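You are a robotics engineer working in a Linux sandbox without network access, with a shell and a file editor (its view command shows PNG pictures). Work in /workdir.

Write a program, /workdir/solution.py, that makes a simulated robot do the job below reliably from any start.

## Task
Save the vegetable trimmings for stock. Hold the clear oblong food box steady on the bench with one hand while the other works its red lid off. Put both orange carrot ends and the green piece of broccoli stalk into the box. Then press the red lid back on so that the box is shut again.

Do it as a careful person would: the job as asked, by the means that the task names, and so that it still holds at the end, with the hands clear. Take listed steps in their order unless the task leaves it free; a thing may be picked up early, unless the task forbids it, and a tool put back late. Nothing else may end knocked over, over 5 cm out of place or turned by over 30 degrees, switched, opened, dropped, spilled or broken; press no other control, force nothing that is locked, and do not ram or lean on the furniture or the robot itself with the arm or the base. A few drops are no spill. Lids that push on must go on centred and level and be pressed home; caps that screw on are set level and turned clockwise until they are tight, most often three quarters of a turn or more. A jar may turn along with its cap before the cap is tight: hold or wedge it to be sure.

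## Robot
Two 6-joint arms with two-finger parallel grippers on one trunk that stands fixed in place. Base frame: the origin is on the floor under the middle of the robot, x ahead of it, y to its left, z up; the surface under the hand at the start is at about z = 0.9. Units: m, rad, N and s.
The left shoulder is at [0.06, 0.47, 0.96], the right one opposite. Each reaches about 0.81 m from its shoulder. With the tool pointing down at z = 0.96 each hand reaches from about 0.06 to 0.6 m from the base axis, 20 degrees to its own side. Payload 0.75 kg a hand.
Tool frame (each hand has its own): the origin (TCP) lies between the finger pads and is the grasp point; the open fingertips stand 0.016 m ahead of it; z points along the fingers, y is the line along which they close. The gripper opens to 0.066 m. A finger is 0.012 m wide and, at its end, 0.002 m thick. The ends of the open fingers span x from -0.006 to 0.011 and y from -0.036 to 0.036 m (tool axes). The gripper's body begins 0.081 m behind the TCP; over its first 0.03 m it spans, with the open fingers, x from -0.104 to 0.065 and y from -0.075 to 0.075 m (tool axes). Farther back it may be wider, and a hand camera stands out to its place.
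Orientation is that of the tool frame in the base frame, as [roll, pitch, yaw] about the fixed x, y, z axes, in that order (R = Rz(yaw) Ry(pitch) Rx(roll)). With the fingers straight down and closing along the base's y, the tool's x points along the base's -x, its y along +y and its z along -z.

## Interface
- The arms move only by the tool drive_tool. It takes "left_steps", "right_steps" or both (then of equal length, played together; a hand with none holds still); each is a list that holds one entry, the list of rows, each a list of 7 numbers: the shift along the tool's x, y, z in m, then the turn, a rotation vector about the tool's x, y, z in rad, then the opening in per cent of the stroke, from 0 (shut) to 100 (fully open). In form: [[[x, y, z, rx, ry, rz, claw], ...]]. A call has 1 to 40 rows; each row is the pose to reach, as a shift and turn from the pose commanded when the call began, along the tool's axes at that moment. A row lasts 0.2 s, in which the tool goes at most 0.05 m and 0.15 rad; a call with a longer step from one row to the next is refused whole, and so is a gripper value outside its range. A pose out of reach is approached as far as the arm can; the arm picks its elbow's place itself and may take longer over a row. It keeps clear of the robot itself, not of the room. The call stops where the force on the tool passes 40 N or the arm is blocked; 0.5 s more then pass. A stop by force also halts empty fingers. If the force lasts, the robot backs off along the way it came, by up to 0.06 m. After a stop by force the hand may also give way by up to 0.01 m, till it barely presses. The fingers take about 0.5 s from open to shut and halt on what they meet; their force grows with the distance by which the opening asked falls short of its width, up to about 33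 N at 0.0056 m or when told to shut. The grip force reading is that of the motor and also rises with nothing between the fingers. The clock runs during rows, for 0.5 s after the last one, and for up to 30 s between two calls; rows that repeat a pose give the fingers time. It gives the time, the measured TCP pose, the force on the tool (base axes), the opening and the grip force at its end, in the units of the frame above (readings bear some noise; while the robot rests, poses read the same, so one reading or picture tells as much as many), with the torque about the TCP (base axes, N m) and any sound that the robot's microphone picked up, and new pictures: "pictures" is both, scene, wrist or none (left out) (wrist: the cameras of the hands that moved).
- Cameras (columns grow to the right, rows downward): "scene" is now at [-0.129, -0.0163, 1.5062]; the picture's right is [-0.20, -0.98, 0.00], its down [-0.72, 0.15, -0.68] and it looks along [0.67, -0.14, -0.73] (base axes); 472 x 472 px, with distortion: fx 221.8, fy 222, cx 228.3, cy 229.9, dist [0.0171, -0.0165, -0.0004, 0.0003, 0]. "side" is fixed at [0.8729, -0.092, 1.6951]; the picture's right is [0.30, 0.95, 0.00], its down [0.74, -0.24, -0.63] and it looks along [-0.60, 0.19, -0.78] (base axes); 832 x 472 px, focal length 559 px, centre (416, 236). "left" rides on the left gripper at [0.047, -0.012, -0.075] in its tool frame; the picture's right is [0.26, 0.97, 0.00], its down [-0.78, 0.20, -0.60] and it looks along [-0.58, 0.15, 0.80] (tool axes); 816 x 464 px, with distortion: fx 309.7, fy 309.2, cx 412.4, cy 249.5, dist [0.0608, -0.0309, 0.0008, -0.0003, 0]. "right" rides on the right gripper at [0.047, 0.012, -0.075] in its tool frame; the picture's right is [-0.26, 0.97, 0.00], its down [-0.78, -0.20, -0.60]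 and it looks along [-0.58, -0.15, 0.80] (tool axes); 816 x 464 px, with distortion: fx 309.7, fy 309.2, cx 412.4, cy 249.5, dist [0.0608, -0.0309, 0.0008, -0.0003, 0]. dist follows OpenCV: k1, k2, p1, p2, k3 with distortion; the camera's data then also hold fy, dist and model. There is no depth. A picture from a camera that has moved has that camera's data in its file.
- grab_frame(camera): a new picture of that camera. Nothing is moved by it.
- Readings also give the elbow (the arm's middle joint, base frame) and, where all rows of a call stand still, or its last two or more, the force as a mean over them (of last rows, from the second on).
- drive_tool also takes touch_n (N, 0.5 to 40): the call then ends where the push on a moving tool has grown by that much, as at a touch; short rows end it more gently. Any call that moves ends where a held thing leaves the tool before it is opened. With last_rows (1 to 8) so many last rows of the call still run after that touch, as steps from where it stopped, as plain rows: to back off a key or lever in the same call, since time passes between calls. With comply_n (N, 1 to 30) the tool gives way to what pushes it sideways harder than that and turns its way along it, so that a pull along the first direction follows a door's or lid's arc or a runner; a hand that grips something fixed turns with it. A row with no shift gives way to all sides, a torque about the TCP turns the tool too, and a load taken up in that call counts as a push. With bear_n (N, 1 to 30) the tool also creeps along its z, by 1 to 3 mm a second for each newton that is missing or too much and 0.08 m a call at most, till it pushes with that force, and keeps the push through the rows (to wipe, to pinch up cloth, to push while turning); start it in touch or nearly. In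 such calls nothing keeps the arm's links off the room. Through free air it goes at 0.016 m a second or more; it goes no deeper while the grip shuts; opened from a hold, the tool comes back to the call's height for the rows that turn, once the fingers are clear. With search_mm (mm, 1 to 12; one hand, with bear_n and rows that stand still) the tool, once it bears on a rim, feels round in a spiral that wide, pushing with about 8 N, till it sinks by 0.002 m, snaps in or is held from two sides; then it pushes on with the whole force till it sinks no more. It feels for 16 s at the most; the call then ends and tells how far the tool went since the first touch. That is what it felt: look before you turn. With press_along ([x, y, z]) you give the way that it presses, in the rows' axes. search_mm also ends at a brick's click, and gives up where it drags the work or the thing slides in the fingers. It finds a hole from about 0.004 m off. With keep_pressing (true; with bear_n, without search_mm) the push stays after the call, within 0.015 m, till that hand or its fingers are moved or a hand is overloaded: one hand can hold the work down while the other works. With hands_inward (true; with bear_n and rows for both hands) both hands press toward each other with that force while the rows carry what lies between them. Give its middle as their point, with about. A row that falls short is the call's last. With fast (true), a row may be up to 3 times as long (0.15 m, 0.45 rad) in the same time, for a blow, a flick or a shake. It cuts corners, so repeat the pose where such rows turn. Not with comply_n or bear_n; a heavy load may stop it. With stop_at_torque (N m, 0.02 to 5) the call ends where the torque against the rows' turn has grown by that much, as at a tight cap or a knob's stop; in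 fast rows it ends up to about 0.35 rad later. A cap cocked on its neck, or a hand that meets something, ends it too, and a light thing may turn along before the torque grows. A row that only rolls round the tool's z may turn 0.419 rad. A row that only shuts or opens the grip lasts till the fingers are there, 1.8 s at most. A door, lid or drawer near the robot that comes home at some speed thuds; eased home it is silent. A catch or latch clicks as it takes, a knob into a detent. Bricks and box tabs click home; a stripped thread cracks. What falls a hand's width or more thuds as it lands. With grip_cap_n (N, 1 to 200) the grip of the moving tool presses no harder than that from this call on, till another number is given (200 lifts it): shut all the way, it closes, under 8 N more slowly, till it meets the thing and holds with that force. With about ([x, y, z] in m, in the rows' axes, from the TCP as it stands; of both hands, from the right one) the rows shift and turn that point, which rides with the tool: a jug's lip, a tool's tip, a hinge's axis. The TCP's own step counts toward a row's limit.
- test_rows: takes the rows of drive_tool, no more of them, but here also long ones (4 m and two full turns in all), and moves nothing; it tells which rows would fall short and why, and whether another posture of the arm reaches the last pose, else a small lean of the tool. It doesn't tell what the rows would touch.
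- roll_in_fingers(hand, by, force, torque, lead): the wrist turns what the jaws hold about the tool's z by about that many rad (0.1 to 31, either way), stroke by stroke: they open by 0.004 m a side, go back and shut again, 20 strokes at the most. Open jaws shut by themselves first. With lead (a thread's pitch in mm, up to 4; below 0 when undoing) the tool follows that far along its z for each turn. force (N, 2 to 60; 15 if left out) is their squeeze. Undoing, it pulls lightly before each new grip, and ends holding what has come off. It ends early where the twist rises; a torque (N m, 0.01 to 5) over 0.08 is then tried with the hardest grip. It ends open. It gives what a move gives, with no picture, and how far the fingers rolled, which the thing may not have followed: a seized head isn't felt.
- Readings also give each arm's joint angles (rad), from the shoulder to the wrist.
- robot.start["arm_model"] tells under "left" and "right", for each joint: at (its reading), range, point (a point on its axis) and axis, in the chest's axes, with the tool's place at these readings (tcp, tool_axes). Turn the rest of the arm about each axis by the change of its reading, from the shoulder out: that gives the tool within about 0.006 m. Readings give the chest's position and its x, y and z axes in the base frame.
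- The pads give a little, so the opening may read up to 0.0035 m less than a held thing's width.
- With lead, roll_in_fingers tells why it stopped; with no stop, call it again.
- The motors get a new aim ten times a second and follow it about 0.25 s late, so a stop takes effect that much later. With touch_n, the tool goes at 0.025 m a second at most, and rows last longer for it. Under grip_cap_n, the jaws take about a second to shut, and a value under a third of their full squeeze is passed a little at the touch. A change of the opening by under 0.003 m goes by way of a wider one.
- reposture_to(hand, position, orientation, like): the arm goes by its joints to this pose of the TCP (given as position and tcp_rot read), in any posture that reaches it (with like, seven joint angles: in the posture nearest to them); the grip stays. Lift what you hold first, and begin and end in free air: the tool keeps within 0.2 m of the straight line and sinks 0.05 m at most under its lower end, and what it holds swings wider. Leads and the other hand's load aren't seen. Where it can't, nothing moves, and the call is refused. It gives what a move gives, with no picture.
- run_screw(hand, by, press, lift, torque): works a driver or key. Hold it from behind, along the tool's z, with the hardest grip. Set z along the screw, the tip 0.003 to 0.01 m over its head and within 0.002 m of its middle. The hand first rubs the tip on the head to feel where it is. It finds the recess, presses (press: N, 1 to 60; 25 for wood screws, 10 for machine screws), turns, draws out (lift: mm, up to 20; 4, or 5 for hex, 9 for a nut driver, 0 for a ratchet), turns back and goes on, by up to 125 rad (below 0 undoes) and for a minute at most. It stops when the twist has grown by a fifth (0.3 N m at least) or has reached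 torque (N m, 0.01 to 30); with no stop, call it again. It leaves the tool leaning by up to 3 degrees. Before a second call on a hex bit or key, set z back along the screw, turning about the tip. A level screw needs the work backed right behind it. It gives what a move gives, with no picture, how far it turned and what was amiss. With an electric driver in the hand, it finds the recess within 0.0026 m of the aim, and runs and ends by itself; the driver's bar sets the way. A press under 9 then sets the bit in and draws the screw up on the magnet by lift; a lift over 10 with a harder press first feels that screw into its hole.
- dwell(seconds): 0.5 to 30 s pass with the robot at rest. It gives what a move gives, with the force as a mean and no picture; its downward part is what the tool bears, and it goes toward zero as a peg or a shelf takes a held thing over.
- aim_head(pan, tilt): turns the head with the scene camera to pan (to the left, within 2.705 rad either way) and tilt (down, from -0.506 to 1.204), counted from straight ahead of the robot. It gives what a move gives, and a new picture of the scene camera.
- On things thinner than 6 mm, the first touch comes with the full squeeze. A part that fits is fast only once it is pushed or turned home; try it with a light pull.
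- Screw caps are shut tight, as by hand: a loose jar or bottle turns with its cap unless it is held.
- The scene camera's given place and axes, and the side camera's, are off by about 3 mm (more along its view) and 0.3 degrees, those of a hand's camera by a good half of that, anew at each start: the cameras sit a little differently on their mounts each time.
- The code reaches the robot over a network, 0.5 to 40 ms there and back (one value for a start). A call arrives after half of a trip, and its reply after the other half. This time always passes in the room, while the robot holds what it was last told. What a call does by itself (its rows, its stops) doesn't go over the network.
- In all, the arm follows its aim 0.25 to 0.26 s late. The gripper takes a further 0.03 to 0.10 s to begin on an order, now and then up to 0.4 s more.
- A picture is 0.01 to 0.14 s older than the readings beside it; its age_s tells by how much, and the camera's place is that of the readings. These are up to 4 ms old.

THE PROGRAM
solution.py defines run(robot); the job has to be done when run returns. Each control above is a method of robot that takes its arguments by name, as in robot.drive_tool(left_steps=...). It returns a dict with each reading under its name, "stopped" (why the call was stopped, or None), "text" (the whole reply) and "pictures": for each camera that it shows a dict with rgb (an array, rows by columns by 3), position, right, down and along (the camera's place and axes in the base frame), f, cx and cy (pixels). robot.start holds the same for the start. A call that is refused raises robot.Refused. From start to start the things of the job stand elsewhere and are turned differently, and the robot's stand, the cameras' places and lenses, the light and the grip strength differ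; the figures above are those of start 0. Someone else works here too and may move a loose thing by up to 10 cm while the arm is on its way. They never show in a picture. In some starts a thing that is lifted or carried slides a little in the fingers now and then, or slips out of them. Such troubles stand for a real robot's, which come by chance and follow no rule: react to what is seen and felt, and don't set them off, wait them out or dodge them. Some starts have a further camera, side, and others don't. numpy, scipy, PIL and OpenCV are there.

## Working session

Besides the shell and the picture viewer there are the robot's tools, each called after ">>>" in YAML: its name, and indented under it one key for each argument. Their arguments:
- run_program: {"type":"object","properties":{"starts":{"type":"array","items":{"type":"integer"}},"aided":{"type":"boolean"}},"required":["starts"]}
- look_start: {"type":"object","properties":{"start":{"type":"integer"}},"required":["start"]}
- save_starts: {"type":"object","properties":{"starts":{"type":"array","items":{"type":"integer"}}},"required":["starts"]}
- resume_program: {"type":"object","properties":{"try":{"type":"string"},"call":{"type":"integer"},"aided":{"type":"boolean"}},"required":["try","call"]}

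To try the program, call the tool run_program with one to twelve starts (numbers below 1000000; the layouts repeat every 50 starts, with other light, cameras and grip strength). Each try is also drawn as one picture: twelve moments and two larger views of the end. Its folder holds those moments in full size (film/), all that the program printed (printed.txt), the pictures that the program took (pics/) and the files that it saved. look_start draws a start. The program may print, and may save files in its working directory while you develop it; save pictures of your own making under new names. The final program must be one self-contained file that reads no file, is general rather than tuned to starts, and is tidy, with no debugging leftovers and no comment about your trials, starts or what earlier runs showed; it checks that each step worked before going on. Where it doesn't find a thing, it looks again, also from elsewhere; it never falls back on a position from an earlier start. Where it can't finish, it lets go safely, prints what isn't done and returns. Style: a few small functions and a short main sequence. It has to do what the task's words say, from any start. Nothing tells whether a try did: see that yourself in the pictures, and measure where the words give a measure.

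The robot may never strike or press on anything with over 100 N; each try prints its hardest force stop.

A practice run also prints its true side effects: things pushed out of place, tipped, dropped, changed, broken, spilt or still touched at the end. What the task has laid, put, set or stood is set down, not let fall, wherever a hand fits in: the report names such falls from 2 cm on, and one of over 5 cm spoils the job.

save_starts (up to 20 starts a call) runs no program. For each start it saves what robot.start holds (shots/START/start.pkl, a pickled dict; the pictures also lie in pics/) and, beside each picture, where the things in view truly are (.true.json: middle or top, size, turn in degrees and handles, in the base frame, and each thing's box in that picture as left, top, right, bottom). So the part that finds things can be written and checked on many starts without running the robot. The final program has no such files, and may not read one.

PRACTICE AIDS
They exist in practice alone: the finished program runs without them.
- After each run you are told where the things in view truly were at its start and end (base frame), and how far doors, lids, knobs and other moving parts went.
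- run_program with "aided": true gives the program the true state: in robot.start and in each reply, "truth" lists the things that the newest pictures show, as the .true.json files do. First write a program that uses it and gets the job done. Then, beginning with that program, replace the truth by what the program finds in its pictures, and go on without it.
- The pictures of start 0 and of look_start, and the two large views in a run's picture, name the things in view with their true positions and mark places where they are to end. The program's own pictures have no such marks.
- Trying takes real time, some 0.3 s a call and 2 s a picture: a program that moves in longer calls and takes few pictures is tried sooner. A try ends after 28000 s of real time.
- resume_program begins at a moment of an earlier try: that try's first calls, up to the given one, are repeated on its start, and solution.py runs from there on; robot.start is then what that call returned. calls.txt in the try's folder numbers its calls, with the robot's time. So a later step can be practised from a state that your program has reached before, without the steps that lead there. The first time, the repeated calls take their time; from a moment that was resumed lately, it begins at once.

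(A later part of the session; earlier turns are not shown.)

>>> run_program:
  starts: [7,107,55,118,44,21,31,13,42,38,14,26]
  aided: true

```text
start 7: the program ran to its end; ended at 231 s after 148 calls; force stops 0; side effects: none; picture: runs/076_start7/film.png
truly, at the start (base frame, m): food box middle [0.36, -0.174, 0.93], turned -90.0 degrees; carrot end middle [0.39, -0.024, 0.908], turned -112.0 degrees; broccoli stalk middle [0.476, 0.1, 0.909], turned -82.0 degrees; carrot end middle [0.486, 0.025, 0.908], turned 159.0 degrees; lid middle [0.36, -0.174, 0.959], turned -90.0 degrees; sponge middle [0.585, 0.266, 0.916]
truly, at the end (base frame, m): food box middle [0.382, -0.171, 0.93], turned -86.0 degrees; carrot end middle [0.39, -0.024, 0.908], turned -112.0 degrees; broccoli stalk middle [0.476, 0.1, 0.909], turned -82.0 degrees; carrot end middle [0.486, 0.025, 0.908], turned 159.0 degrees; lid middle [0.382, -0.171, 0.959], turned -86.0 degrees; coffee mug middle [0.58, -0.464, 0.947], turned 110.0 degrees; worn scouring pad middle [0.6, 0.45, 0.905]; sponge middle [0.585, 0.266, 0.916]
truly, parts that move: dial turns from 0 (shut) to 355 (open) degrees: 0 at the start, 0 to 0 on the way, 0 at the end; top drawer slides from 0 (shut) to 420 (open) mm: 0 at the start, 0 to 0 on the way, 0 at the end; left cupboard door turns from 0 (shut) to 95 (open) degrees: 0 at the start, 0 to 0 on the way, 0 at the end
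open_box: injected slip
The trimmings are in the box and the box is shut.

start 107: the program ran to its end; ended at 230 s after 145 calls; force stops 0; side effects: none; picture: runs/076_start107/film.png
truly, at the start (base frame, m): food box middle [0.36, -0.174, 0.93], turned -90.0 degrees; carrot end middle [0.39, -0.024, 0.908], turned -112.0 degrees; broccoli stalk middle [0.476, 0.1, 0.909], turned -82.0 degrees; carrot end middle [0.486, 0.025, 0.908], turned 159.0 degrees; lid middle [0.36, -0.174, 0.959], turned -90.0 degrees; sponge middle [0.585, 0.266, 0.916]
truly, at the end (base frame, m): food box middle [0.379, -0.176, 0.93], turned -89.0 degrees; carrot end middle [0.39, -0.024, 0.908], turned -112.0 degrees; broccoli stalk middle [0.476, 0.1, 0.909], turned -82.0 degrees; carrot end middle [0.486, 0.025, 0.908], turned 159.0 degrees; lid middle [0.379, -0.176, 0.959], turned -89.0 degrees; coffee mug middle [0.58, -0.464, 0.947], turned 110.0 degrees; worn scouring pad middle [0.6, 0.45, 0.905]; sponge middle [0.585, 0.266, 0.916]
truly, parts that move: dial turns from 0 (shut) to 355 (open) degrees: 0 at the start, 0 to 0 on the way, 0 at the end; top drawer slides from 0 (shut) to 420 (open) mm: 0 at the start, 0 to 0 on the way, 0 at the end; left cupboard door turns from 0 (shut) to 95 (open) degrees: 0 at the start, 0 to 0 on the way, 0 at the end
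open_box: injected slip
The trimmings are in the box and the box is shut.

start 55: the program ran to its end; ended at 219 s after 149 calls; force stops 0; side effects: none; picture: runs/076_start55/film.png
truly, at the start (base frame, m): food box middle [0.31, -0.183, 0.93], turned -90.0 degrees; carrot end middle [0.476, -0.167, 0.908], turned -33.0 degrees; broccoli stalk middle [0.399, 0.079, 0.909], turned -65.0 degrees; carrot end middle [0.376, -0.052, 0.908], turned 65.0 degrees; lid middle [0.31, -0.183, 0.959], turned -90.0 degrees; worn scouring pad middle [0.55, 0.45, 0.905]; sponge middle [0.535, 0.257, 0.916]; coffee mug middle [0.53, -0.473, 0.947], turned 110.0 degrees
truly, at the end (base frame, m): food box middle [0.321, -0.193, 0.93], turned -89.0 degrees; carrot end middle [0.476, -0.167, 0.908], turned -33.0 degrees; broccoli stalk middle [0.399, 0.079, 0.909], turned -65.0 degrees; carrot end middle [0.453, -0.038, 0.908], turned 66.0 degrees; coffee mug middle [0.53, -0.473, 0.947], turned 110.0 degrees; lid middle [0.321, -0.193, 0.959], turned -89.0 degrees; worn scouring pad middle [0.55, 0.45, 0.905]; sponge middle [0.535, 0.257, 0.916]; saucepan lid middle [0.682, -0.493, 1.015], turned 115.0 degrees; saucepan middle [0.647, -0.418, 0.949], turned 115.0 degrees
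truly, parts that move: dial turns from 0 (shut) to 355 (open) degrees: 0 at the start, 0 to 0 on the way, 0 at the end; top drawer slides from 0 (shut) to 420 (open) mm: 0 at the start, 0 to 0 on the way, 0 at the end; left cupboard door turns from 0 (shut) to 95 (open) degrees: 0 at the start, 0 to 0 on the way, 0 at the end
open_box: injected slip
The trimmings are in the box and the box is shut.

start 118: the program ran to its end; ended at 265 s after 170 calls; force stops 0; side effects: none; picture: runs/076_start118/film.png
truly, at the start (base frame, m): food box middle [0.31, -0.182, 0.93], turned -90.0 degrees; carrot end middle [0.439, -0.155, 0.908], turned 133.0 degrees; broccoli stalk middle [0.309, -0.019, 0.909], turned 1.0 degrees; carrot end middle [0.399, -0.06, 0.908], turned 103.0 degrees; lid middle [0.31, -0.182, 0.959], turned -90.0 degrees; worn scouring pad middle [0.55, 0.45, 0.905]; sponge middle [0.535, 0.258, 0.916]; coffee mug middle [0.53, -0.472, 0.947], turned 110.0 degrees
truly, at the end (base frame, m): food box middle [0.33, -0.173, 0.93], turned -80.0 degrees; carrot end middle [0.439, -0.155, 0.908], turned 133.0 degrees; broccoli stalk middle [0.3, 0.043, 0.909], turned 2.0 degrees; carrot end middle [0.399, -0.06, 0.908], turned 103.0 degrees; coffee mug middle [0.53, -0.472, 0.947], turned 110.0 degrees; lid middle [0.33, -0.173, 0.959], turned -80.0 degrees; worn scouring pad middle [0.55, 0.45, 0.905]; sponge middle [0.535, 0.258, 0.916]; saucepan lid middle [0.682, -0.493, 1.015], turned 115.0 degrees; saucepan middle [0.647, -0.418, 0.949], turned 115.0 degrees
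truly, parts that move: dial turns from 0 (shut) to 355 (open) degrees: 0 at the start, 0 to 0 on the way, 0 at the end; top drawer slides from 0 (shut) to 420 (open) mm: 0 at the start, 0 to 0 on the way, 0 at the end; middle drawer slides from 0 (shut) to 420 (open) mm: 0 at the start, 0 to 0 on the way, 0 at the end; left cupboard door turns from 0 (shut) to 95 (open) degrees: 0 at the start, 0 to 0 on the way, 0 at the end
open_box: injected slip
The trimmings are in the box and the box is shut.

start 44: the program ran to its end; ended at 235 s after 153 calls; force stops 0; side effects: none; picture: runs/076_start44/film.png
truly, at the start (base frame, m): food box middle [0.36, -0.198, 0.93], turned -90.0 degrees; carrot end middle [0.445, -0.138, 0.908], turned 27.0 degrees; broccoli stalk middle [0.504, -0.062, 0.909], turned 47.0 degrees; carrot end middle [0.404, 0.058, 0.908], turned -16.0 degrees; lid middle [0.36, -0.198, 0.959], turned -90.0 degrees; worn scouring pad middle [0.6, 0.45, 0.905]; coffee mug middle [0.58, -0.488, 0.947], turned 110.0 degrees; sponge middle [0.585, 0.242, 0.916]
truly, at the end (base frame, m): food box middle [0.377, -0.193, 0.93], turned -86.0 degrees; carrot end middle [0.445, -0.138, 0.908], turned 27.0 degrees; broccoli stalk middle [0.504, -0.062, 0.909], turned 47.0 degrees; carrot end middle [0.404, 0.058, 0.908], turned -16.0 degrees; lid middle [0.377, -0.193, 0.959], turned -86.0 degrees; coffee mug middle [0.58, -0.488, 0.947], turned 110.0 degrees; worn scouring pad middle [0.6, 0.45, 0.905]; sponge middle [0.585, 0.242, 0.916]
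truly, parts that move: dial turns from 0 (shut) to 355 (open) degrees: 0 at the start, 0 to 0 on the way, 0 at the end; top drawer slides from 0 (shut) to 420 (open) mm: 0 at the start, 0 to 0 on the way, 0 at the end; left cupboard door turns from 0 (shut) to 95 (open) degrees: 0 at the start, 0 to 0 on the way, 0 at the end
open_box: injected slip
The trimmings are in the box and the box is shut.

start 21: the program ran to its end; ended at 285 s after 175 calls; force stops 0; side effects: none; picture: runs/076_start21/film.png
truly, at the start (base frame, m): food box middle [0.31, -0.129, 0.93], turned -90.0 degrees; carrot end middle [0.414, -0.161, 0.908], turned 22.0 degrees; broccoli stalk middle [0.419, 0.132, 0.909], turned 45.0 degrees; carrot end middle [0.354, 0.111, 0.908], turned 27.0 degrees; lid middle [0.31, -0.129, 0.959], turned -90.0 degrees; coffee mug middle [0.53, -0.419, 0.947], turned 110.0 degrees; sponge middle [0.535, 0.311, 0.916]; dirty plate middle [0.625, 0.091, 0.912], turned -90.0 degrees
truly, at the end (base frame, m): food box middle [0.329, -0.126, 0.93], turned -88.0 degrees; carrot end middle [0.414, -0.161, 0.908], turned 22.0 degrees; broccoli stalk middle [0.419, 0.132, 0.909], turned 45.0 degrees; carrot end middle [0.354, 0.111, 0.908], turned 27.0 degrees; coffee mug middle [0.53, -0.419, 0.947], turned 110.0 degrees; worn scouring pad middle [0.55, 0.5, 0.905]; sponge middle [0.535, 0.311, 0.916]; lid middle [0.329, -0.126, 0.959], turned -88.0 degrees; saucepan lid middle [0.682, -0.439, 1.015], turned 115.0 degrees; saucepan middle [0.647, -0.364, 0.949], turned 115.0 degrees
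truly, parts that move: dial turns from 0 (shut) to 355 (open) degrees: 0 at the start, 0 to 0 on the way, 0 at the end; top drawer slides from 0 (shut) to 420 (open) mm: 0 at the start, 0 to 0 on the way, 0 at the end; left cupboard door turns from 0 (shut) to 95 (open) degrees: 0 at the start, 0 to 0 on the way, 0 at the end
open_box: injected slip
shut_box: the lid has not gone over the rim
shut_box: the lid has not come off
The trimmings are in the box and the box is shut.

start 31: the program ran to its end; ended at 230 s after 149 calls; force stops 0; side effects: none; picture: runs/076_start31/film.png
truly, at the start (base frame, m): food box middle [0.36, -0.154, 0.93], turned -90.0 degrees; carrot end middle [0.593, -0.16, 0.908], turned 15.0 degrees; broccoli stalk middle [0.347, 0.134, 0.909], turned 86.0 degrees; carrot end middle [0.51, 0.052, 0.908], turned 178.0 degrees; lid middle [0.36, -0.154, 0.959], turned -90.0 degrees; worn scouring pad middle [0.6, 0.5, 0.905]; sponge middle [0.585, 0.286, 0.916]; coffee mug middle [0.58, -0.444, 0.947], turned 110.0 degrees
truly, at the end (base frame, m): food box middle [0.379, -0.155, 0.93], turned -88.0 degrees; carrot end middle [0.593, -0.16, 0.908], turned 15.0 degrees; broccoli stalk middle [0.347, 0.134, 0.909], turned 86.0 degrees; carrot end middle [0.51, 0.052, 0.908], turned 178.0 degrees; coffee mug middle [0.58, -0.444, 0.947], turned 110.0 degrees; lid middle [0.379, -0.155, 0.959], turned -88.0 degrees; worn scouring pad middle [0.6, 0.5, 0.905]; sponge middle [0.585, 0.286, 0.916]
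truly, parts that move: dial turns from 0 (shut) to 355 (open) degrees: 0 at the start, 0 to 0 on the way, 0 at the end; top drawer slides from 0 (shut) to 420 (open) mm: 0 at the start, 0 to 0 on the way, 0 at the end; left cupboard door turns from 0 (shut) to 95 (open) degrees: 0 at the start, 0 to 0 on the way, 0 at the end
open_box: injected slip
open_box: a move was stopped in row 1 (right hand): the held thing left the tool; the commanded pose is now the measured one
The trimmings are in the box and the box is shut.

start 13: the program ran to its end; ended at 446 s after 287 calls; force stops 0; side effects: none; picture: runs/076_start13/film.png
truly, at the start (base frame, m): food box middle [0.31, -0.256, 0.93], turned -90.0 degrees; carrot end middle [0.435, -0.289, 0.908], turned -86.0 degrees; broccoli stalk middle [0.28, -0.046, 0.909], turned -113.0 degrees; carrot end middle [0.35, 0.008, 0.908], turned -163.0 degrees; lid middle [0.31, -0.256, 0.959], turned -90.0 degrees; worn scouring pad middle [0.55, 0.4, 0.905]; coffee mug middle [0.53, -0.546, 0.947], turned 110.0 degrees; sponge middle [0.535, 0.184, 0.916]
truly, at the end (base frame, m): 
truly, parts that move: dial turns from 0 (shut) to 355 (open) degrees: 0 at the start, 0 to 0 on the way, 0 at the end; top drawer slides from 0 (shut) to 420 (open) mm: 0 at the start, 0 to 0 on the way, 0 at the end; middle drawer slides from 0 (shut) to 420 (open) mm: 0 at the start, 0 to 0 on the way, 0 at the end; left cupboard door turns from 0 (shut) to 95 (open) degrees: 0 at the start, 0 to 0 on the way, 0 at the end
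open_box: injected slip
shut_box: the fingers have missed the lid's rim
shut_box: the fingers have missed the lid's rim
shut_box: the fingers have missed the lid's rim
shut_box: the fingers have missed the lid's rim
shut_box: the fingers have missed the lid's rim
shut_box: the fingers have missed the lid's rim
shut_box: the fingers have missed the lid's rim
shut_box: the fingers have missed the lid's rim
Not done: press the lid on

start 42: the program ran to its end; ended at 307 s after 191 calls; force stops 0; side effects: none; picture: runs/076_start42/film.png
truly, at the start (base frame, m): food box middle [0.31, -0.141, 0.93], turned -90.0 degrees; carrot end middle [0.434, -0.116, 0.908], turned 129.0 degrees; broccoli stalk middle [0.32, -0.018, 0.909], turned -22.0 degrees; carrot end middle [0.349, 0.125, 0.908], turned -88.0 degrees; lid middle [0.31, -0.141, 0.959], turned -90.0 degrees; worn scouring pad middle [0.55, 0.5, 0.905]; sponge middle [0.535, 0.299, 0.916]; coffee mug middle [0.53, -0.431, 0.947], turned 110.0 degrees
truly, at the end (base frame, m): food box middle [0.318, -0.14, 0.93], turned -88.0 degrees; carrot end middle [0.434, -0.116, 0.908], turned 129.0 degrees; broccoli stalk middle [0.285, 0.073, 0.909], turned 11.0 degrees; carrot end middle [0.349, 0.125, 0.908], turned -88.0 degrees; coffee mug middle [0.53, -0.431, 0.947], turned 110.0 degrees; worn scouring pad middle [0.55, 0.5, 0.905]; sponge middle [0.535, 0.299, 0.916]; lid middle [0.318, -0.14, 0.959], turned -88.0 degrees; saucepan lid middle [0.682, -0.452, 1.015], turned 115.0 degrees
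truly, parts that move: dial turns from 0 (shut) to 355 (open) degrees: 0 at the start, 0 to 0 on the way, 0 at the end; top drawer slides from 0 (shut) to 420 (open) mm: 0 at the start, 0 to 0 on the way, 0 at the end; left cupboard door turns from 0 (shut) to 95 (open) degrees: 0 at the start, 0 to 0 on the way, 0 at the end
open_box: the broccoli stalk is not where it was
open_box: injected slip
The trimmings are in the box and the box is shut.

start 38: the program ran to its end; ended at 276 s after 183 calls; force stops 0; side effects: none; picture: runs/076_start38/film.png
truly, at the start (base frame, m): food box middle [0.31, -0.158, 0.93], turned -90.0 degrees; carrot end middle [0.452, -0.076, 0.908], turned -126.0 degrees; broccoli stalk middle [0.407, -0.136, 0.909], turned 144.0 degrees; carrot end middle [0.386, 0.01, 0.908], turned 33.0 degrees; lid middle [0.31, -0.158, 0.959], turned -90.0 degrees; worn scouring pad middle [0.55, 0.5, 0.905]; sponge middle [0.535, 0.282, 0.916]; coffee mug middle [0.53, -0.448, 0.947], turned 110.0 degrees
truly, at the end (base frame, m): food box middle [0.324, -0.162, 0.93], turned -86.0 degrees; carrot end middle [0.452, -0.076, 0.908], turned -126.0 degrees; broccoli stalk middle [0.407, -0.136, 0.909], turned 144.0 degrees; carrot end middle [0.383, 0.085, 0.908], turned 67.0 degrees; coffee mug middle [0.53, -0.448, 0.947], turned 110.0 degrees; lid middle [0.324, -0.162, 0.959], turned -86.0 degrees; worn scouring pad middle [0.55, 0.5, 0.905]; sponge middle [0.535, 0.282, 0.916]; saucepan lid middle [0.682, -0.469, 1.015], turned 115.0 degrees; saucepan middle [0.647, -0.394, 0.949], turned 115.0 degrees
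truly, parts that move: dial turns from 0 (shut) to 355 (open) degrees: 0 at the start, 0 to 0 on the way, 0 at the end; top drawer slides from 0 (shut) to 420 (open) mm: 0 at the start, 0 to 0 on the way, 0 at the end; middle drawer slides from 0 (shut) to 420 (open) mm: 0 at the start, 0 to 0 on the way, 0 at the end; left cupboard door turns from 0 (shut) to 95 (open) degrees: 0 at the start, 0 to 0 on the way, 0 at the end
open_box: injected slip
The trimmings are in the box and the box is shut.

start 14: the program ran to its end; ended at 230 s after 147 calls; force stops 0; side effects: none; picture: runs/076_start14/film.png
truly, at the start (base frame, m): food box middle [0.31, -0.084, 0.93], turned -90.0 degrees; carrot end middle [0.463, -0.039, 0.908], turned -162.0 degrees; broccoli stalk middle [0.292, 0.15, 0.909], turned 117.0 degrees; carrot end middle [0.352, 0.171, 0.908], turned -67.0 degrees; lid middle [0.31, -0.084, 0.959], turned -90.0 degrees; sponge middle [0.535, 0.356, 0.916]; dirty plate middle [0.625, 0.136, 0.912], turned -90.0 degrees; coffee mug middle [0.53, -0.374, 0.947], turned 110.0 degrees
truly, at the end (base frame, m): food box middle [0.322, -0.091, 0.93], turned -88.0 degrees; carrot end middle [0.463, -0.039, 0.908], turned -162.0 degrees; broccoli stalk middle [0.292, 0.15, 0.909], turned 117.0 degrees; carrot end middle [0.352, 0.171, 0.908], turned -67.0 degrees; coffee mug middle [0.53, -0.374, 0.947], turned 110.0 degrees; sponge middle [0.535, 0.356, 0.916]; worn scouring pad middle [0.55, 0.55, 0.905]; lid middle [0.322, -0.091, 0.959], turned -88.0 degrees; saucepan lid middle [0.682, -0.394, 1.015], turned 115.0 degrees; sauce plate middle [0.615, -0.619, 0.914], turned -90.0 degrees; top drawer middle [0.393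, 0.362, 0.741], slid to 0.0 (shut 0.0, open 0.42)
truly, parts that move: top drawer slides from 0 (shut) to 420 (open) mm: 0 at the start, 0 to 0 on the way, 0 at the end; dial turns from 0 (shut) to 355 (open) degrees: 0 at the start, 0 to 0 on the way, 0 at the end; left cupboard door turns from 0 (shut) to 95 (open) degrees: 0 at the start, 0 to 0 on the way, 0 at the end
open_box: injected slip
The trimmings are in the box and the box is shut.

start 26: the program ran to its end; ended at 280 s after 184 calls; force stops 0; side effects: none; picture: runs/076_start26/film.png
truly, at the start (base frame, m): food box middle [0.31, -0.169, 0.93], turned -90.0 degrees; carrot end middle [0.522, -0.14, 0.908], turned 30.0 degrees; broccoli stalk middle [0.458, -0.103, 0.909], turned 91.0 degrees; carrot end middle [0.456, 0.016, 0.908], turned 109.0 degrees; lid middle [0.31, -0.169, 0.959], turned -90.0 degrees; worn scouring pad middle [0.55, 0.45, 0.905]; coffee mug middle [0.53, -0.458, 0.947], turned 110.0 degrees; sponge middle [0.535, 0.271, 0.916]; saucepan lid middle [0.682, -0.479, 1.015], turned 115.0 degrees
truly, at the end (base frame, m): food box middle [0.331, -0.189, 0.93], turned -90.0 degrees; carrot end middle [0.522, -0.14, 0.908], turned 30.0 degrees; broccoli stalk middle [0.458, -0.103, 0.909], turned 91.0 degrees; carrot end middle [0.456, 0.016, 0.908], turned 109.0 degrees; coffee mug middle [0.53, -0.458, 0.947], turned 110.0 degrees; lid middle [0.331, -0.189, 0.959], turned -90.0 degrees; worn scouring pad middle [0.55, 0.45, 0.905]; sponge middle [0.535, 0.271, 0.916]; saucepan lid middle [0.682, -0.479, 1.015], turned 115.0 degrees; saucepan middle [0.647, -0.404, 0.949], turned 115.0 degrees
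truly, parts that move: dial turns from 0 (shut) to 355 (open) degrees: 0 at the start, 0 to 0 on the way, 0 at the end; top drawer slides from 0 (shut) to 420 (open) mm: 0 at the start, 0 to 0 on the way, 0 at the end; left cupboard door turns from 0 (shut) to 95 (open) degrees: 0 at the start, 0 to 0 on the way, 0 at the end
open_box: injected slip
shut_box: the lid has not gone over the rim
The trimmings are in the box and the box is shut.
```

```bash
cd /workdir; cp solution_075.py solution.py; grep -n "DROP" runs/076_*/log.txt | cut -c1-80; sed -n '/DROP/,$p' runs/076_start13/log.txt | cut -c1-190 | head -90
```

```text
runs/076_start107/log.txt:80:  DROP at share 0.66
runs/076_start118/log.txt:105:  DROP at share 0.46
runs/076_start13/log.txt:108:  DROP at share 0.59
runs/076_start14/log.txt:81:  DROP at share 0.45
runs/076_start21/log.txt:78:  DROP at share 0.57
runs/076_start26/log.txt:79:  DROP at share 0.71
runs/076_start31/log.txt:79:  DROP at share 0.42
runs/076_start38/log.txt:115:  DROP at share 0.34
runs/076_start42/log.txt:130:  DROP at share 0.37
runs/076_start44/log.txt:83:  DROP at share 0.61
runs/076_start55/log.txt:107:  DROP at share 0.69
runs/076_start7/log.txt:79:  DROP at share 0.62
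  DROP at share 0.59
  [82] jaws right 0.0138 {} -> 0.0138 0.1
  [83] jaws right 0 {} -> 0.0 21.2
  !! TROUBLE injected slip
> let_go 
  [85] jaws right 0.009 {} -> 0.0081 0.1
  [88] jaws left 0.0732 {} -> 0.066 0.2
  [89] go left [ 289. -163.  937.] off [ 0.3 -1.5  7.7] [-0.9 -0.2 -0.3] q [ 1.31 -0.09  0.26  0.1 ] w 0.066
  [90] go left [ 289. -164. 1005.] off [-4. -1.  8.] [-0.7 -0.1 -0.2] q [ 1.2  -0.06  0.43  0.07] w 0.066
  [91] go left [ 280.  470. 1140.] off [-3.7 -8.3  2.9] [-2.  -1.5 -2.4] q [ 1.64  0.03  1.91 -0.01] w 0.066
> open_box 
  > take_loose_lid_off 
       [92] TRUE foo [ 314 -260  930] y-91 t0 | car [ 431 -282  908] y-84 t0 | bro [279  40 909] y-112 t0 | car [350   8 908] y-163 t0 | lid [ 472 -384  908] y-93 t180
    = spot_lid [ 458.2 -376.9  931.5] y-91.8 t3.8 
    [94] look right
    = fit_lid [ 471.  -385.7  925.3] y-93.4 t10.6 
> shut_box 
  > take_loose_lid_off 
    = spot_lid [ 469.2 -381.1  920.1] y-99.0 t5.2 
    [98] look right
    = fit_lid [ 472.  -384.5  924.8] y-94.3 t11.8 
  > lay_lid_on 
    [100] look right
    = fit_box [ 309.1 -258.3  899.9] y-91.7 t0.2 
    = trimmings_in car [ 428.2 -280.3  900. ] y-0.0 t0.0, car [350.3   9.  900.1] y-0.0 t0.0, bro [278.1  41.1 899.9] y-113.3 t0.0 
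    > pinch_lid right, [-39.  -43.5 -12.5] y-170.1 t32.8, 0.03
      [105] look right
      = fit_lid [ 472.  -384.5  927.4] y-94.1 t10.2 
      [106] go right [ 421. -358.  958.] off [-1.6 -0.2 -0.3] [ 0.  0. -0.] q [2.01 0.6  1.01 1.39] w 0.03
      [107] look right
      = fit_lid [ 470.9 -384.5  927.6] y-93.7 t9.4 
      [108] go right [ 425. -350.  938.] off [ 0.9 -0.  -0. ] [-0.2 -0.  -0.1] q [2.03 0.63 0.93 1.36] w 0.03
      [109] look right
      = fit_lid [ 470.9 -386.4  927.2] y-93.4 t8.7 
      [110] go right [ 428. -345.  922.] off [-0.8  0.8  0.1] [-0.2 -0.1  0. ] q [2.07 0.68 0.87 1.3 ] w 0.03
      [111] jaws right 0 {'force': 5, 'rows': 8} -> 0.0 5.1
      [112] jaws right 0 {} -> 0.0 4.9
      !! TROUBLE the fingers have missed the lid's rim
> let_go 
  [114] jaws right 0.009 {} -> 0.0081 0.0
  [115] go right [ 416. -365.  964.] off [-0.4 -0.2 -0.4] [ 0.1 -0.1 -0.4] q [2.04 0.64 1.01 1.32] w 0.0081
  [119] jaws left 0.075 {} -> 0.066 0.1
> shut_box 
  > take_loose_lid_off 
       [120] TRUE foo [ 314 -260  930] y-91 t0 | car [ 431 -282  908] y-84 t0 | bro [279  40 909] y-112 t0 | car [350   8 908] y-163 t0 | lid [ 477 -384  908] y-95 t180
    = spot_lid [ 471.2 -382.4  922.7] y-95.3 t1.6 
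    [122] look right
    = fit_lid [ 475.8 -385.6  925.6] y-95.4 t11.2 
  > lay_lid_on 
    [124] look right
    = fit_box [ 309.1 -258.2  899.8] y-92.0 t0.2 
    = trimmings_in car [ 428.5 -280.4  900.1] y-0.0 t0.0, car [350.3   9.  900.1] y-0.0 t0.0, bro [278.9  41.4 899.9] y-112.6 t0.0 
    > pinch_lid right, [-39.  -43.5 -12.5] y-170.1 t32.8, 0.03
      [129] look right
      = fit_lid [ 476.4 -385.8  927. ] y-95.7 t10.1 
      [130] go right [ 426. -359.  958.] off [-0.3  0.1 -0.2] [ 0.1 -0.3  0.1] q [2.01 0.63 0.99 1.39] w 0.03
      [131] look right
      = fit_lid [ 475.9 -386.9  926.7] y-95.6 t9.3 
      [132] go right [ 431. -351.  938.] off [-0.1  0.5  1.2] [-0.1  0.1 -0.1] q [2.03 0.65 0.92 1.37] w 0.03
      [133] look right
      = fit_lid [ 475.3 -386.9  927.3] y-95.1 t8.9 
      [134] go right [ 434. -344.  922.] off [ 0.5  0.1 -0.8] [0.1 0.1 0.2] q [2.05 0.69 0.86 1.32] w 0.03
      [135] jaws right 0 {'force': 5, 'rows': 8} -> 0.002 15.7
      [136] jaws right 0 {} -> 0.002 15.6
      !! TROUBLE the fingers have missed the lid's rim
> let_go 
  [138] jaws right 0.011 {} -> 0.0111 0.1
  [139] go right [ 421. -363.  963.] off [ 1.4 -0.1 -1.8] [ 0.  -0.1 -0.1] q [2.02 0.65 1.   1.34] w 0.0111
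  [143] jaws left 0.075 {} -> 0.066 0.0
> shut_box 
  > take_loose_lid_off 
       [144] TRUE foo [ 314 -260  930] y-91 t0 | car [ 431 -282  908] y-84 t0 | bro [279  40 909] y-112 t0 | car [350   8 908] y-163 t0 | lid [ 483 -384  908] y-94 t180
    = spot_lid [ 478.5 -382.4  921.7] y-95.4 t2.0 
    [146] look right
    = fit_lid [ 482.1 -385.2  925.3] y-94.8 t11.3 
  > lay_lid_on 
    [148] look right
    = fit_box [ 308.7 -258.5  900.6] y-91.8 t0.3 
    = trimmings_in car [ 428.5 -281.2  900.1] y-0.0 t0.0, car [350.4   9.1 900.1] y-0.0 t0.0, bro [278.4  41.3 899.9] y-112.1 t0.0 
    > pinch_lid right, [-39.  -43.5 -12.5] y-170.1 t32.8, 0.03
      [153] look right
      = fit_lid [ 482.6 -385.3  927. ] y-95.1 t9.9 
      [154] go right [ 432. -359.  958.] off [-1.1  0.9  0.5] [ 0.  -0.1  0.4] q [1.98 0.62 1.   1.38] w 0.03
      [155] look right
      = fit_lid [ 481.8 -386.4  926.7] y-95.0 t9.4 
      [156] go right [ 436. -351.  938.] off [ 0.4 -0.2 -0.1] [-0.1  0.2 -0.4] q [2.01 0.65 0.93 1.36] w 0.03
      [157] look right
      = fit_lid [ 481.4 -387.5  926.7] y-94.6 t9.0 
      [158] go right [ 440. -345.  922.] off [ 0.2  0.6 -0.5] [0.2 0.  0.1] q [2.03 0.7  0.87 1.3 ] w 0.03
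      [159] jaws right 0 {'force': 5, 'rows': 8} -> 0.002 12.6
```

View /workdir/runs/076_start13/film.png

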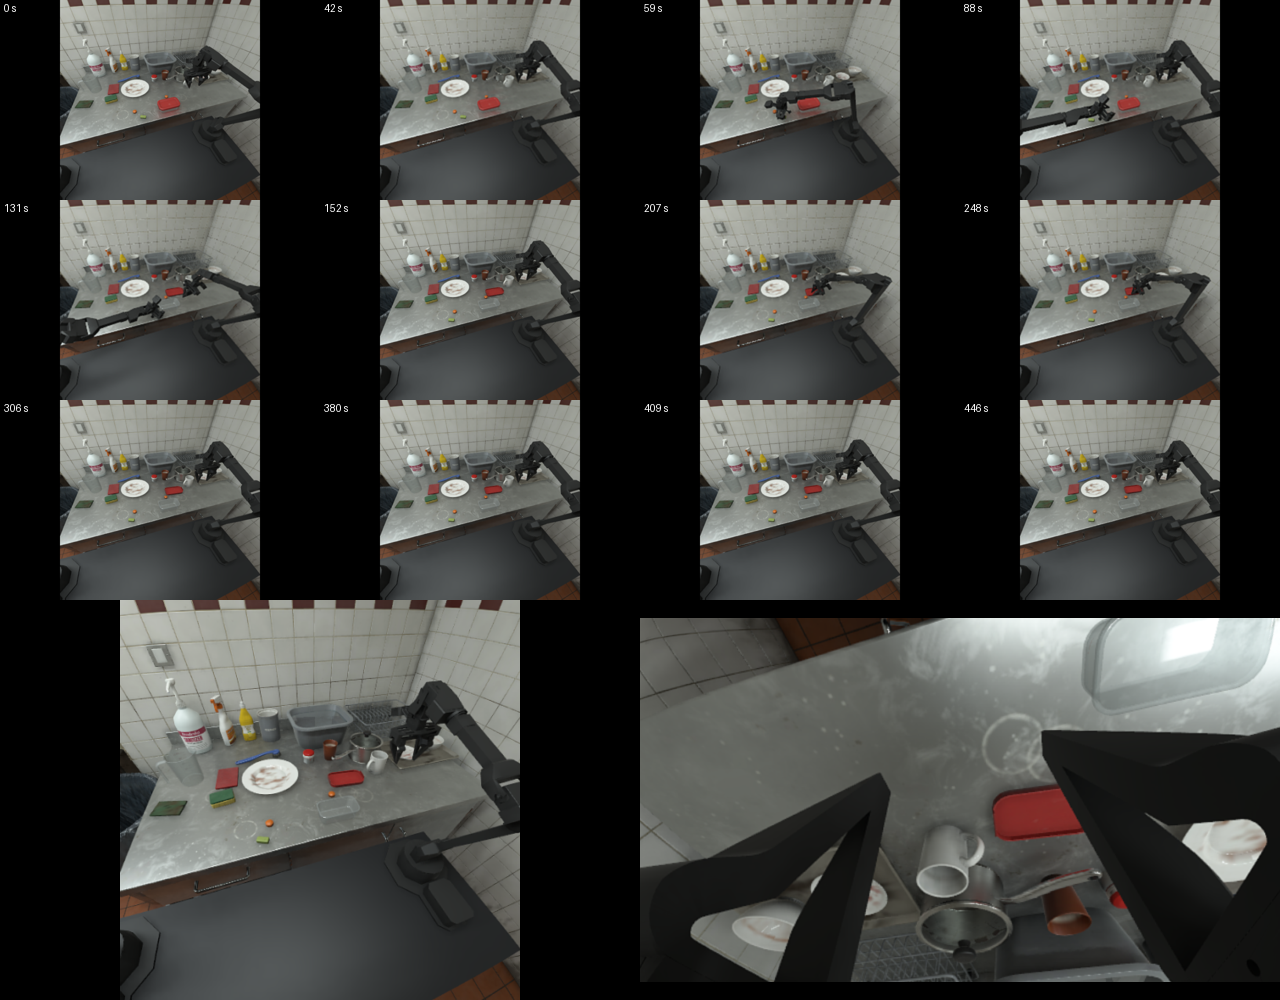

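```bash
cd /workdir; for s in 21 26; do echo "=== $s"; sed -n '/> lay_lid_on/,/has not gone over/p' runs/076_start$s/log.txt | cut -c1-170 | sed 's/| car.*| lid/| lid/' | head -48; done; sed -n '/has not gone over/,$p' runs/076_start21/log.txt | cut -c1-170 | sed 's/| car.*| lid/| lid/' | head -60
```

```text
=== 21
  > lay_lid_on 
    [98] look right
    = fit_box [ 310.  -127.9  899.6] y-87.0 t0.3 
    = trimmings_in car [ 416. -164.  900.] y0.0 t0.0, car [352.  108.4 900.1] y-0.0 t0.0, bro [415.7 128.7 900. ] y-135.3 t0.0 
    > pinch_lid right, [-39.  -43.5 -12.5] y-170.1 t32.8, 0.03
      [103] look right
      = fit_lid [ 325.6 -490.7  927. ] y-90.4 t1.5 
      [104] go right [ 269. -468.  950.] off [ 0.7  1.1 -0.4] [ 0.2  0.3 -0.2] q [2.5  0.61 1.2  0.75] w 0.0301
      [105] look right
      = fit_lid [ 326.  -491.1  927.4] y-90.3 t0.9 
      [106] go right [ 277. -459.  931.] off [ 0.5  0.8 -0.2] [ 0.1 -0.1  0.2] q [2.55 0.65 1.1  0.71] w 0.0301
      [107] look right
      = fit_lid [ 325.9 -492.   927.5] y-90.0 t2.1 
      [108] go right [ 282. -453.  917.] off [1.1 0.2 2.8] [-0.2 -0.8  0. ] q [2.56 0.69 1.04 0.69] w 0.0301
      [109] jaws right 0 {'force': 5, 'rows': 8} -> 0.0182 5.9
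      [110] jaws right 0 {} -> 0.0109 26.8
       [112] TRUE foo [ 316 -125  930] y-88 t0 | lid [ 330 -487 1013] y-92 t20
    [112] look right
    = fit_lid [ 322.9 -489.8 1021.3] y-91.5 t20.5 
    = grip_on_lid [-36.1 -43.2   0.1] y-178.8 t27.0 
       [114] TRUE foo [ 316 -125  930] y-88 t0 | lid [ 306 -115 1007] y-88 t8
    = trimmings_in car [352.  108.4 900.1] y-0.0 t0.0, bro [415.7 128.7 900. ] y-135.3 t0.0 
       [115] TRUE foo [ 316 -125  930] y-88 t0 | lid [ 306 -114 1006] y-88 t8
    [115] look right
    = fit_lid [ 302.3 -117.9 1016.9] y-87.5 t7.0 
    = grip_on_lid [-36.  -43.4  -0.1] y-178.4 t26.9 
    [116] go right [257. -85. 998.] off [ 0.   1.1 -0.7] [-0.1  0.5 -0.2] q [1.68 0.22 1.13 2.44] w 0.0109
    [117] go right [257. -85. 986.] off [ 0.2 -0.6  0.4] [-0.1  0.2 -0.2] q [1.72 0.22 1.09 2.43] w 0.0109
    [118] go right [258. -98. 986.] off [-0.5  0.5  0.8] [ 0.1 -0.2 -0.1] q [1.76 0.22 1.08 2.4 ] w 0.0109
    [119] go right [ 258. -103.  980.] off [-0.1  0.3  2.5] [ 0.1 -0.6  0. ] q [1.89 0.35 0.94 2.27] w 0.0109
    [120] go right [ 253. -102.  972.] off [-0.7 -0.3  2.1] [0.1 0.2 0.1] q [ 2.06 -0.02  0.65  2.54] w 0.0109
    [121] go right [ 270. -101.  972.] off [-0.1  0.9  1.8] [ 0.5 -0.3  0.2] q [2.03 0.02 0.64 2.46] w 0.0109
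    [122] go right [ 275. -101.  972.] off [-0.5  0.2  3.4] [ 0.3 -0.7  0.4] q [1.9  0.32 0.86 2.24] w 0.0109
    [123] jaws right 0.0199 {} -> 0.0198 0.1
    [124] go right [ 271. -123. 1020.] off [-0.1  0.2  2.4] [ 0.4 -0.4  0.4] q [1.86 0.31 1.01 2.24] w 0.0198
  > press_lid 
       [126] TRUE foo [ 325 -128  930] y-86 t0 | lid [ 324 -129  964] y-86 t4
    [126] look right
    = fit_lid [ 320.  -132.7  973.4] y-86.0 t3.8 
    = is_home  
    !! TROUBLE the lid has not gone over the rim
=== 26
  > lay_lid_on 
    [75] look right
    = fit_box [ 303.  -179.   898.2] y-89.4 t0.4 
    = trimmings_in bro [ 451.9 -108.7  899.9] y-78.9 t0.0, car [ 515.  -143.6  900. ] y0.0 t0.0, car [451.2  11.1 900. ] y-0.0 t0.0 
    > pinch_lid right, [-39.  -43.5 -12.5] y-170.1 t32.8, 0.03
      [80] look right
      = fit_lid [ 302.5 -350.9  926.9] y-93.7 t0.4 
      [81] go right [ 247. -325.  948.] off [-0.4  1.2 -0.9] [ 0.2  0.2 -0. ] q [2.62 0.33 0.72 1.8 ] w 0.03
      [82] look right
      = fit_lid [ 302.3 -351.2  927.3] y-93.7 t0.3 
      [83] go right [ 255. -317.  930.] off [ 0.2 -1.  -0.9] [-0.2 -0.2  0.4] q [2.65 0.35 0.61 1.76] w 0.03
      [84] look right
      = fit_lid [ 302.3 -350.8  927.5] y-93.8 t0.2 
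      [85] go right [ 261. -309.  915.] off [-0.1  1.2  3.9] [ 0.5 -0.6 -0.5] q [2.66 0.34 0.51 1.82] w 0.0302
      [86] jaws right 0 {'force': 5, 'rows': 8} -> 0.0114 7.2
      [87] jaws right 0 {} -> 0.0108 29.0
       [89] TRUE foo [ 310 -176  930] y-89 t0 | lid [ 309 -345 1011] y-94 t23
    [89] look right
    = fit_lid [ 299.1 -349.9 1019.3] y-94.5 t22.2 
    = grip_on_lid [-36.9 -43.3  -1.9] y179.3 t24.3 
       [91] TRUE foo [ 310 -176  930] y-89 t0 | lid [ 302 -167 1003] y-89 t9
    = trimmings_in bro [ 450.8 -109.3  900. ] y-97.4 t0.0, car [ 515.2 -143.4  900. ] y-0.0 t0.0, car [451.1  11.1 900. ] y0.0 t0.0 
       [92] TRUE foo [ 310 -176  930] y-89 t0 | lid [ 302 -166 1002] y-89 t9
    [92] look right
    = fit_lid [ 296.7 -170.3 1011.8] y-89.4 t8.0 
    = grip_on_lid [-36.9 -43.5  -1.8] y179.5 t24.7 
    [93] go right [ 252. -133.  996.] off [0.8 2.6 3.4] [-0.1 -0.2 -0.2] q [1.83 0.21 1.11 2.42] w 0.0108
    [94] go right [ 252. -133.  984.] off [ 0.6  0.4 -0.6] [0.  0.3 0.1] q [1.87 0.23 1.06 2.39] w 0.0108
    [95] go right [ 252. -146.  984.] off [ 1.8  1.2 -1.4] [0.  0.  0.2] q [1.91 0.23 1.06 2.36] w 0.0108
    [96] go right [ 252. -151.  978.] off [ 0.8  0.2 -0.2] [-0.1 -0.  -0.2] q [2.02 0.36 0.94 2.23] w 0.0108
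    [97] go right [ 247. -150.  971.] off [-0.8 -0.2 -1.7] [0.1 0.3 0.2] q [ 2.2  -0.02  0.64  2.53] w 0.0108
    [98] go right [ 264. -150.  971.] off [ 1.  -2.3 -2.2] [-0.2  0.3 -0.3] q [2.17 0.02 0.65 2.45] w 0.0108
    [99] go right [ 269. -150.  970.] off [ 0.2 -1.1 -0.9] [ 0.  -0.2  0.3] q [2.04 0.32 0.86 2.2 ] w 0.0108
    [100] jaws right 0.0198 {} -> 0.0198 0.1
    [101] go right [ 267. -171. 1015.] off [-0.1 -0.4 -0.5] [0.2 0.2 0. ] q [1.99 0.33 1.02 2.19] w 0.0198
  > press_lid 
       [103] TRUE foo [ 321 -184  930] y-90 t0 | lid [ 320 -183  965] y-90 t4
    [103] look right
    = fit_lid [ 314.8 -186.7  973.6] y-90.5 t3.3 
    = is_home  
    !! TROUBLE the lid has not gone over the rim
  > lay_lid_on 
       [135] TRUE foo [ 323 -182  930] y-90 t0 | lid [ 329 -414  918] y-89 t0
    [135] look right
    = fit_box [ 316.2 -185.2  898.7] y-89.9 t0.4 
    [137] look right
    = fit_box [ 316.  -185.3  899. ] y-90.2 t0.1 
    = trimmings_in bro [ 451.7 -108.2  899.9] y-88.1 t0.0, car [ 514.9 -143.6  900. ] y0.0 t0.0, car [451.1  11.1 900. ] y0.0 t0.0 
    !! TROUBLE the lid has not gone over the rim
> let_go 
  [128] jaws right 0.009 {} -> 0.008 0.1
  [131] jaws left 0.0749 {} -> 0.0659 0.0
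> shut_box 
  > take_loose_lid_off 
    = spot_lid [ 318.7 -132.   974.7] y-86.7 t4.5 
    [134] look right
    = fit_lid [ 320.1 -133.3  973.6] y-86.0 t3.4 
    = parking_place [ 320.9 -367.6  927. ] y-87.0 t0.0 
    > pinch_lid right, [-39.  -43.5 -12.5] y-170.1 t32.8, 0.05
      [138] look right
      = fit_lid [ 320.7 -133.   974.5] y-85.6 t4.0 
      [139] go right [ 262. -117.  995.] off [-0.9  0.7 -0.2] [ 0.2  0.2 -0.2] q [ 2.1  -0.06  0.62  2.53] w 0.0301
      [140] look right
      = fit_lid [ 320.8 -132.7  974.7] y-85.8 t3.8 
      [141] go right [ 269. -105.  977.] off [0.7 1.7 0.6] [ 0.2 -0.2  0.1] q [ 2.09 -0.1   0.56  2.56] w 0.0301
      [142] look right
      = fit_lid [ 320.8 -132.9  974.6] y-85.9 t4.2 
      [143] go right [275. -96. 962.] off [ 0.7 -2.   1.2] [-0.1 -0.1  0.1] q [ 2.09 -0.11  0.51  2.56] w 0.0301
      [144] jaws right 0 {'force': 5, 'rows': 8} -> 0.0195 4.6
         [145] **  ['heard: snap']
      [145] jaws right 0 {} -> 0.0134 27.0
    > park_lid right, [ 320.9 -367.6  927. ] y-87.0 t0.0, [-38.  -43.5  -2. ] y-180.0 t25.0
      !! TROUBLE the lid has not come off
> let_go 
  [147] go right [278. -97. 965.] off [-0.1  0.2  0. ] [0. 0. 0.] q [ 2.09 -0.12  0.5   2.58] w 0.0134
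  [148] jaws right 0.0224 {} -> 0.0224 0.1
  [149] go right [ 261. -122. 1005.] off [-1.2 -1.7  0.5] [-0.4  0.2 -0.1] q [ 2.1  -0.12  0.65  2.58] w 0.0224
  [152] jaws left 0.0749 {} -> 0.0659 0.1
> shut_box 
  > press_lid 
       [154] TRUE foo [ 329 -126  930] y-88 t0 | lid [ 329 -126  959] y-88 t0
    [154] look right
    = fit_lid [ 324.9 -129.3  969.1] y-87.4 t0.2 
    = is_home  
    [156] look right
    = fit_lid [ 324.5 -129.8  969.4] y-87.3 t0.3 
    [157] go right [ 325. -130.  991.] off [ 0.4  0.3 -0.9] [-0.2  0.2 -0.3] q [1.35 0.01 1.53 0.87] w 0.0
    [158] look right
    = fit_lid [ 324.7 -129.8  969.7] y-87.6 t0.3 
    [159] go right [ 325. -130.  966.] off [ 0.2 -0.7 -0. ] [-0.3  0.1 -0.1] q [1.42 0.01 1.45 0.86] w 0.0
    [160] shove [ 325.  -130.5  966. ] y-177.6 t0.2 [6.0, 9.0, 16.4] 0.0659
    [161] shove [ 325.  -130.4  966. ] y-177.6 t0.7 [6.7, 9.5, 19.9] 0.0659
    [162] shove [ 325.  -130.4  966.1] y-177.6 t1.3 [8.3, 10.4, 21.3] 0.0659
    [163] go right [ 325. -130.  996.] off [ 0.4  0.1 -0.9] [-0.   0.2 -0. ] q [1.37 0.02 1.5  0.86] w 0.0
    [166] look right
    = fit_lid [ 325.  -129.8  969.2] y-87.6 t0.5 
    = is_home  
  [168] look right
  = fit_lid [ 325.3 -129.3  968.9] y-87.6 t0.4 
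  [170] look right
  = fit_lid [ 325.  -129.7  969.1] y-87.5 t0.4 
> let_go 
  [172] jaws right 0.0749 {} -> 0.0659 0.1
  [175] jaws left 0.0749 {} -> 0.0659 0.0
```

```bash
cd /workdir; for r in runs/076_* runs/071_*; do echo -n "${r:5} "; awk '/> lay_lid_on/{f=1} f&&/= grip_on_lid/{printf "%s | ", substr($0,index($0,"["))} /> press_lid/{f=0}' $r/log.txt; echo; done; grep -c "t1[6-8][0-9]" runs/*/log.txt | grep -v ":0"; grep -l "not gone over" runs/*/printed.txt
```

```text
076_start107 [-37.8 -43.2  -1.1] y-179.1 t25.8  | [-37.6 -43.3  -1. ] y-179.0 t25.8  | 
076_start118 [-38.1 -43.1  -0.7] y-179.6 t25.5  | [-38.  -43.3  -0.7] y-179.4 t25.5  | 
076_start13 
076_start14 [-37.4 -43.4  -1.9] y180.0 t25.0  | [-37.3 -43.4  -1.7] y-179.9 t24.8  | 
076_start21 [-36.1 -43.2   0.1] y-178.8 t27.0  | [-36.  -43.4  -0.1] y-178.4 t26.9  | 
076_start26 [-36.9 -43.3  -1.9] y179.3 t24.3  | [-36.9 -43.5  -1.8] y179.5 t24.7  | [-36.5 -43.4  -1.7] y-179.2 t25.8  | [-36.3 -43.5  -1.5] y-179.1 t26.1  | 
076_start31 [-36.1 -43.4  -1.6] y-179.8 t24.6  | [-35.9 -43.4  -1.3] y-179.7 t25.0  | 
076_start38 [-37.8 -43.2  -0.8] y-179.2 t24.9  | [-37.8 -43.3  -1.1] y-179.0 t25.0  | 
076_start42 [-37.7 -43.1  -0.8] y179.5 t25.2  | [-37.7 -43.   -0.6] y179.6 t25.0  | 
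076_start44 [-36.5 -43.2  -1.5] y-179.2 t25.5  | [-36.6 -43.3  -1.6] y-178.9 t25.2  | 
076_start55 [-37.6 -43.3  -1.4] y-179.9 t24.8  | [-37.5 -43.3  -1.1] y-179.8 t24.7  | 
076_start7 [-37.  -43.2  -1.5] y179.8 t24.6  | [-37.  -43.2  -1.3] y179.9 t24.4  | 
071_start435 [-37.3 -43.3  -1.8] y-178.9 t25.0  | [-36.9 -43.   -0.7] y-179.7 t23.7  | 
071_start436 [-36.8 -43.3  -1.7] y-179.7 t24.0  | [-36.6 -43.5  -1.5] y-179.6 t24.6  | 
071_start437 [-36.9 -43.5  -2.1] y-178.7 t24.7  | [-36.7 -43.6  -1.7] y-178.7 t25.3  | 
071_start438 [-37.7 -43.2  -1.9] y-179.4 t24.4  | [-37.7 -43.3  -2.1] y-179.2 t24.9  | 
071_start439 [-37.3 -43.4  -1.7] y-179.6 t25.0  | [-37.  -43.5  -1.4] y-179.5 t25.4  | 
071_start440 [-36.9 -43.4  -2.4] y-179.3 t25.2  | [-36.3 -43.4  -1.4] y-179.4 t22.5  | 
071_start441 [-38.1 -43.4  -2.3] y-179.3 t24.9  | [-37.9 -43.4  -1.9] y-179.3 t25.5  | 
071_start442 [-36.5 -43.5  -2.8] y-178.4 t26.0  | [-36.3 -43.5  -2.1] y-178.4 t25.7  | 
071_start443 [-37.4 -43.4  -2. ] y-179.2 t25.0  | [-37.1 -43.5  -1.5] y-179.2 t25.5  | 
071_start444 [-38.  -43.4  -1.9] y-179.4 t24.6  | [-37.7 -43.4  -1.2] y-179.5 t25.2  | 
071_start445 [-37.8 -43.4  -2.4] y179.8 t23.7  | [-37.6 -43.3  -1.7] y179.7 t24.1  | 
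071_start446 [-37.7 -43.4  -2.4] y-179.0 t24.8  | [-37.3 -43.3  -1.6] y-179.1 t25.3  | 
runs/043_start151/log.txt:8
runs/043_start160/log.txt:7
runs/043_start169/log.txt:3
runs/043_start184/log.txt:5
runs/076_start13/log.txt:7
runs/022_start2/printed.txt
runs/033_start4/printed.txt
runs/035_start5/printed.txt
runs/035_start6/printed.txt
runs/035_start9/printed.txt
runs/049_start214/printed.txt
runs/054_start262/printed.txt
runs/054_start266/printed.txt
runs/056_start270/printed.txt
runs/076_start21/printed.txt
runs/076_start26/printed.txt
```

```bash
cd /workdir; for s in 151 160 169 184; do grep -m1 "t1[6-8][0-9]" runs/043_start$s/log.txt | cut -c1-200; tail -2 runs/043_start$s/printed.txt | cut -c1-150; done; echo; echo "drop tests:"; grep -l "injected slip" runs/*/printed.txt | cut -d/ -f2 | cut -c1-3 | uniq -c; for f in $(grep -l "injected slip" runs/*/printed.txt); do grep -q "Not done" $f && echo FAIL $f; done; echo "natural:"; grep -lE "(shut_box|open_box): (a move.*held thing left|the lid has slipped)" runs/*/printed.txt | while read f; do grep -q "injected" $f || echo $(dirname $f | cut -c6-) $(grep -cE "(shut_box|open_box): (a move.*held thing left|the lid has slipped)" $f) $(grep -c "Not done" $f); done | column -c 160
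```

```text
       [86] TRUE foo [ 309 -204  930] y-88 t0 | car [ 372 -195  908] y27 t180 | bro [283 -29 909] y50 t0 | car [371  84 908] y56 t0 | lid [ 323 -440  918] y-89 t0
fill_box: injected slip
The trimmings are in the box and the box is shut.
       [87] TRUE foo [ 322 -154  930] y-89 t0 | car [389 -87 908] y-137 t180 | bro [354 -21 909] y176 t0 | car [359  69 908] y176 t0 | lid [ 324 -390  918] y-90 t0
fill_box: injected slip
The trimmings are in the box and the box is shut.
       [102] TRUE foo [ 314 -200  930] y-91 t0 | car [ 306 -203  912] y36 t0 | bro [288  75 909] y69 t0 | car [ 314 -165  912] y172 t180 | lid [ 327 -435  918] y-91 t0
fill_box: injected slip
The trimmings are in the box and the box is shut.
       [194] TRUE foo [ 389 -232  930] y-102 t0 | car [ 415 -196  912] y-122 t0 | bro [401  64 909] y-51 t0 | car [ 404 -124  908] y10 t180 | lid [ 377 -447  918] y-93 t0
fill_box: injected slip
The trimmings are in the box and the box is shut.

drop tests:
      8 042
      8 043
     12 076
FAIL runs/042_start119/printed.txt
FAIL runs/043_start176/printed.txt
FAIL runs/076_start13/printed.txt
natural:
bash: column: command not found
```

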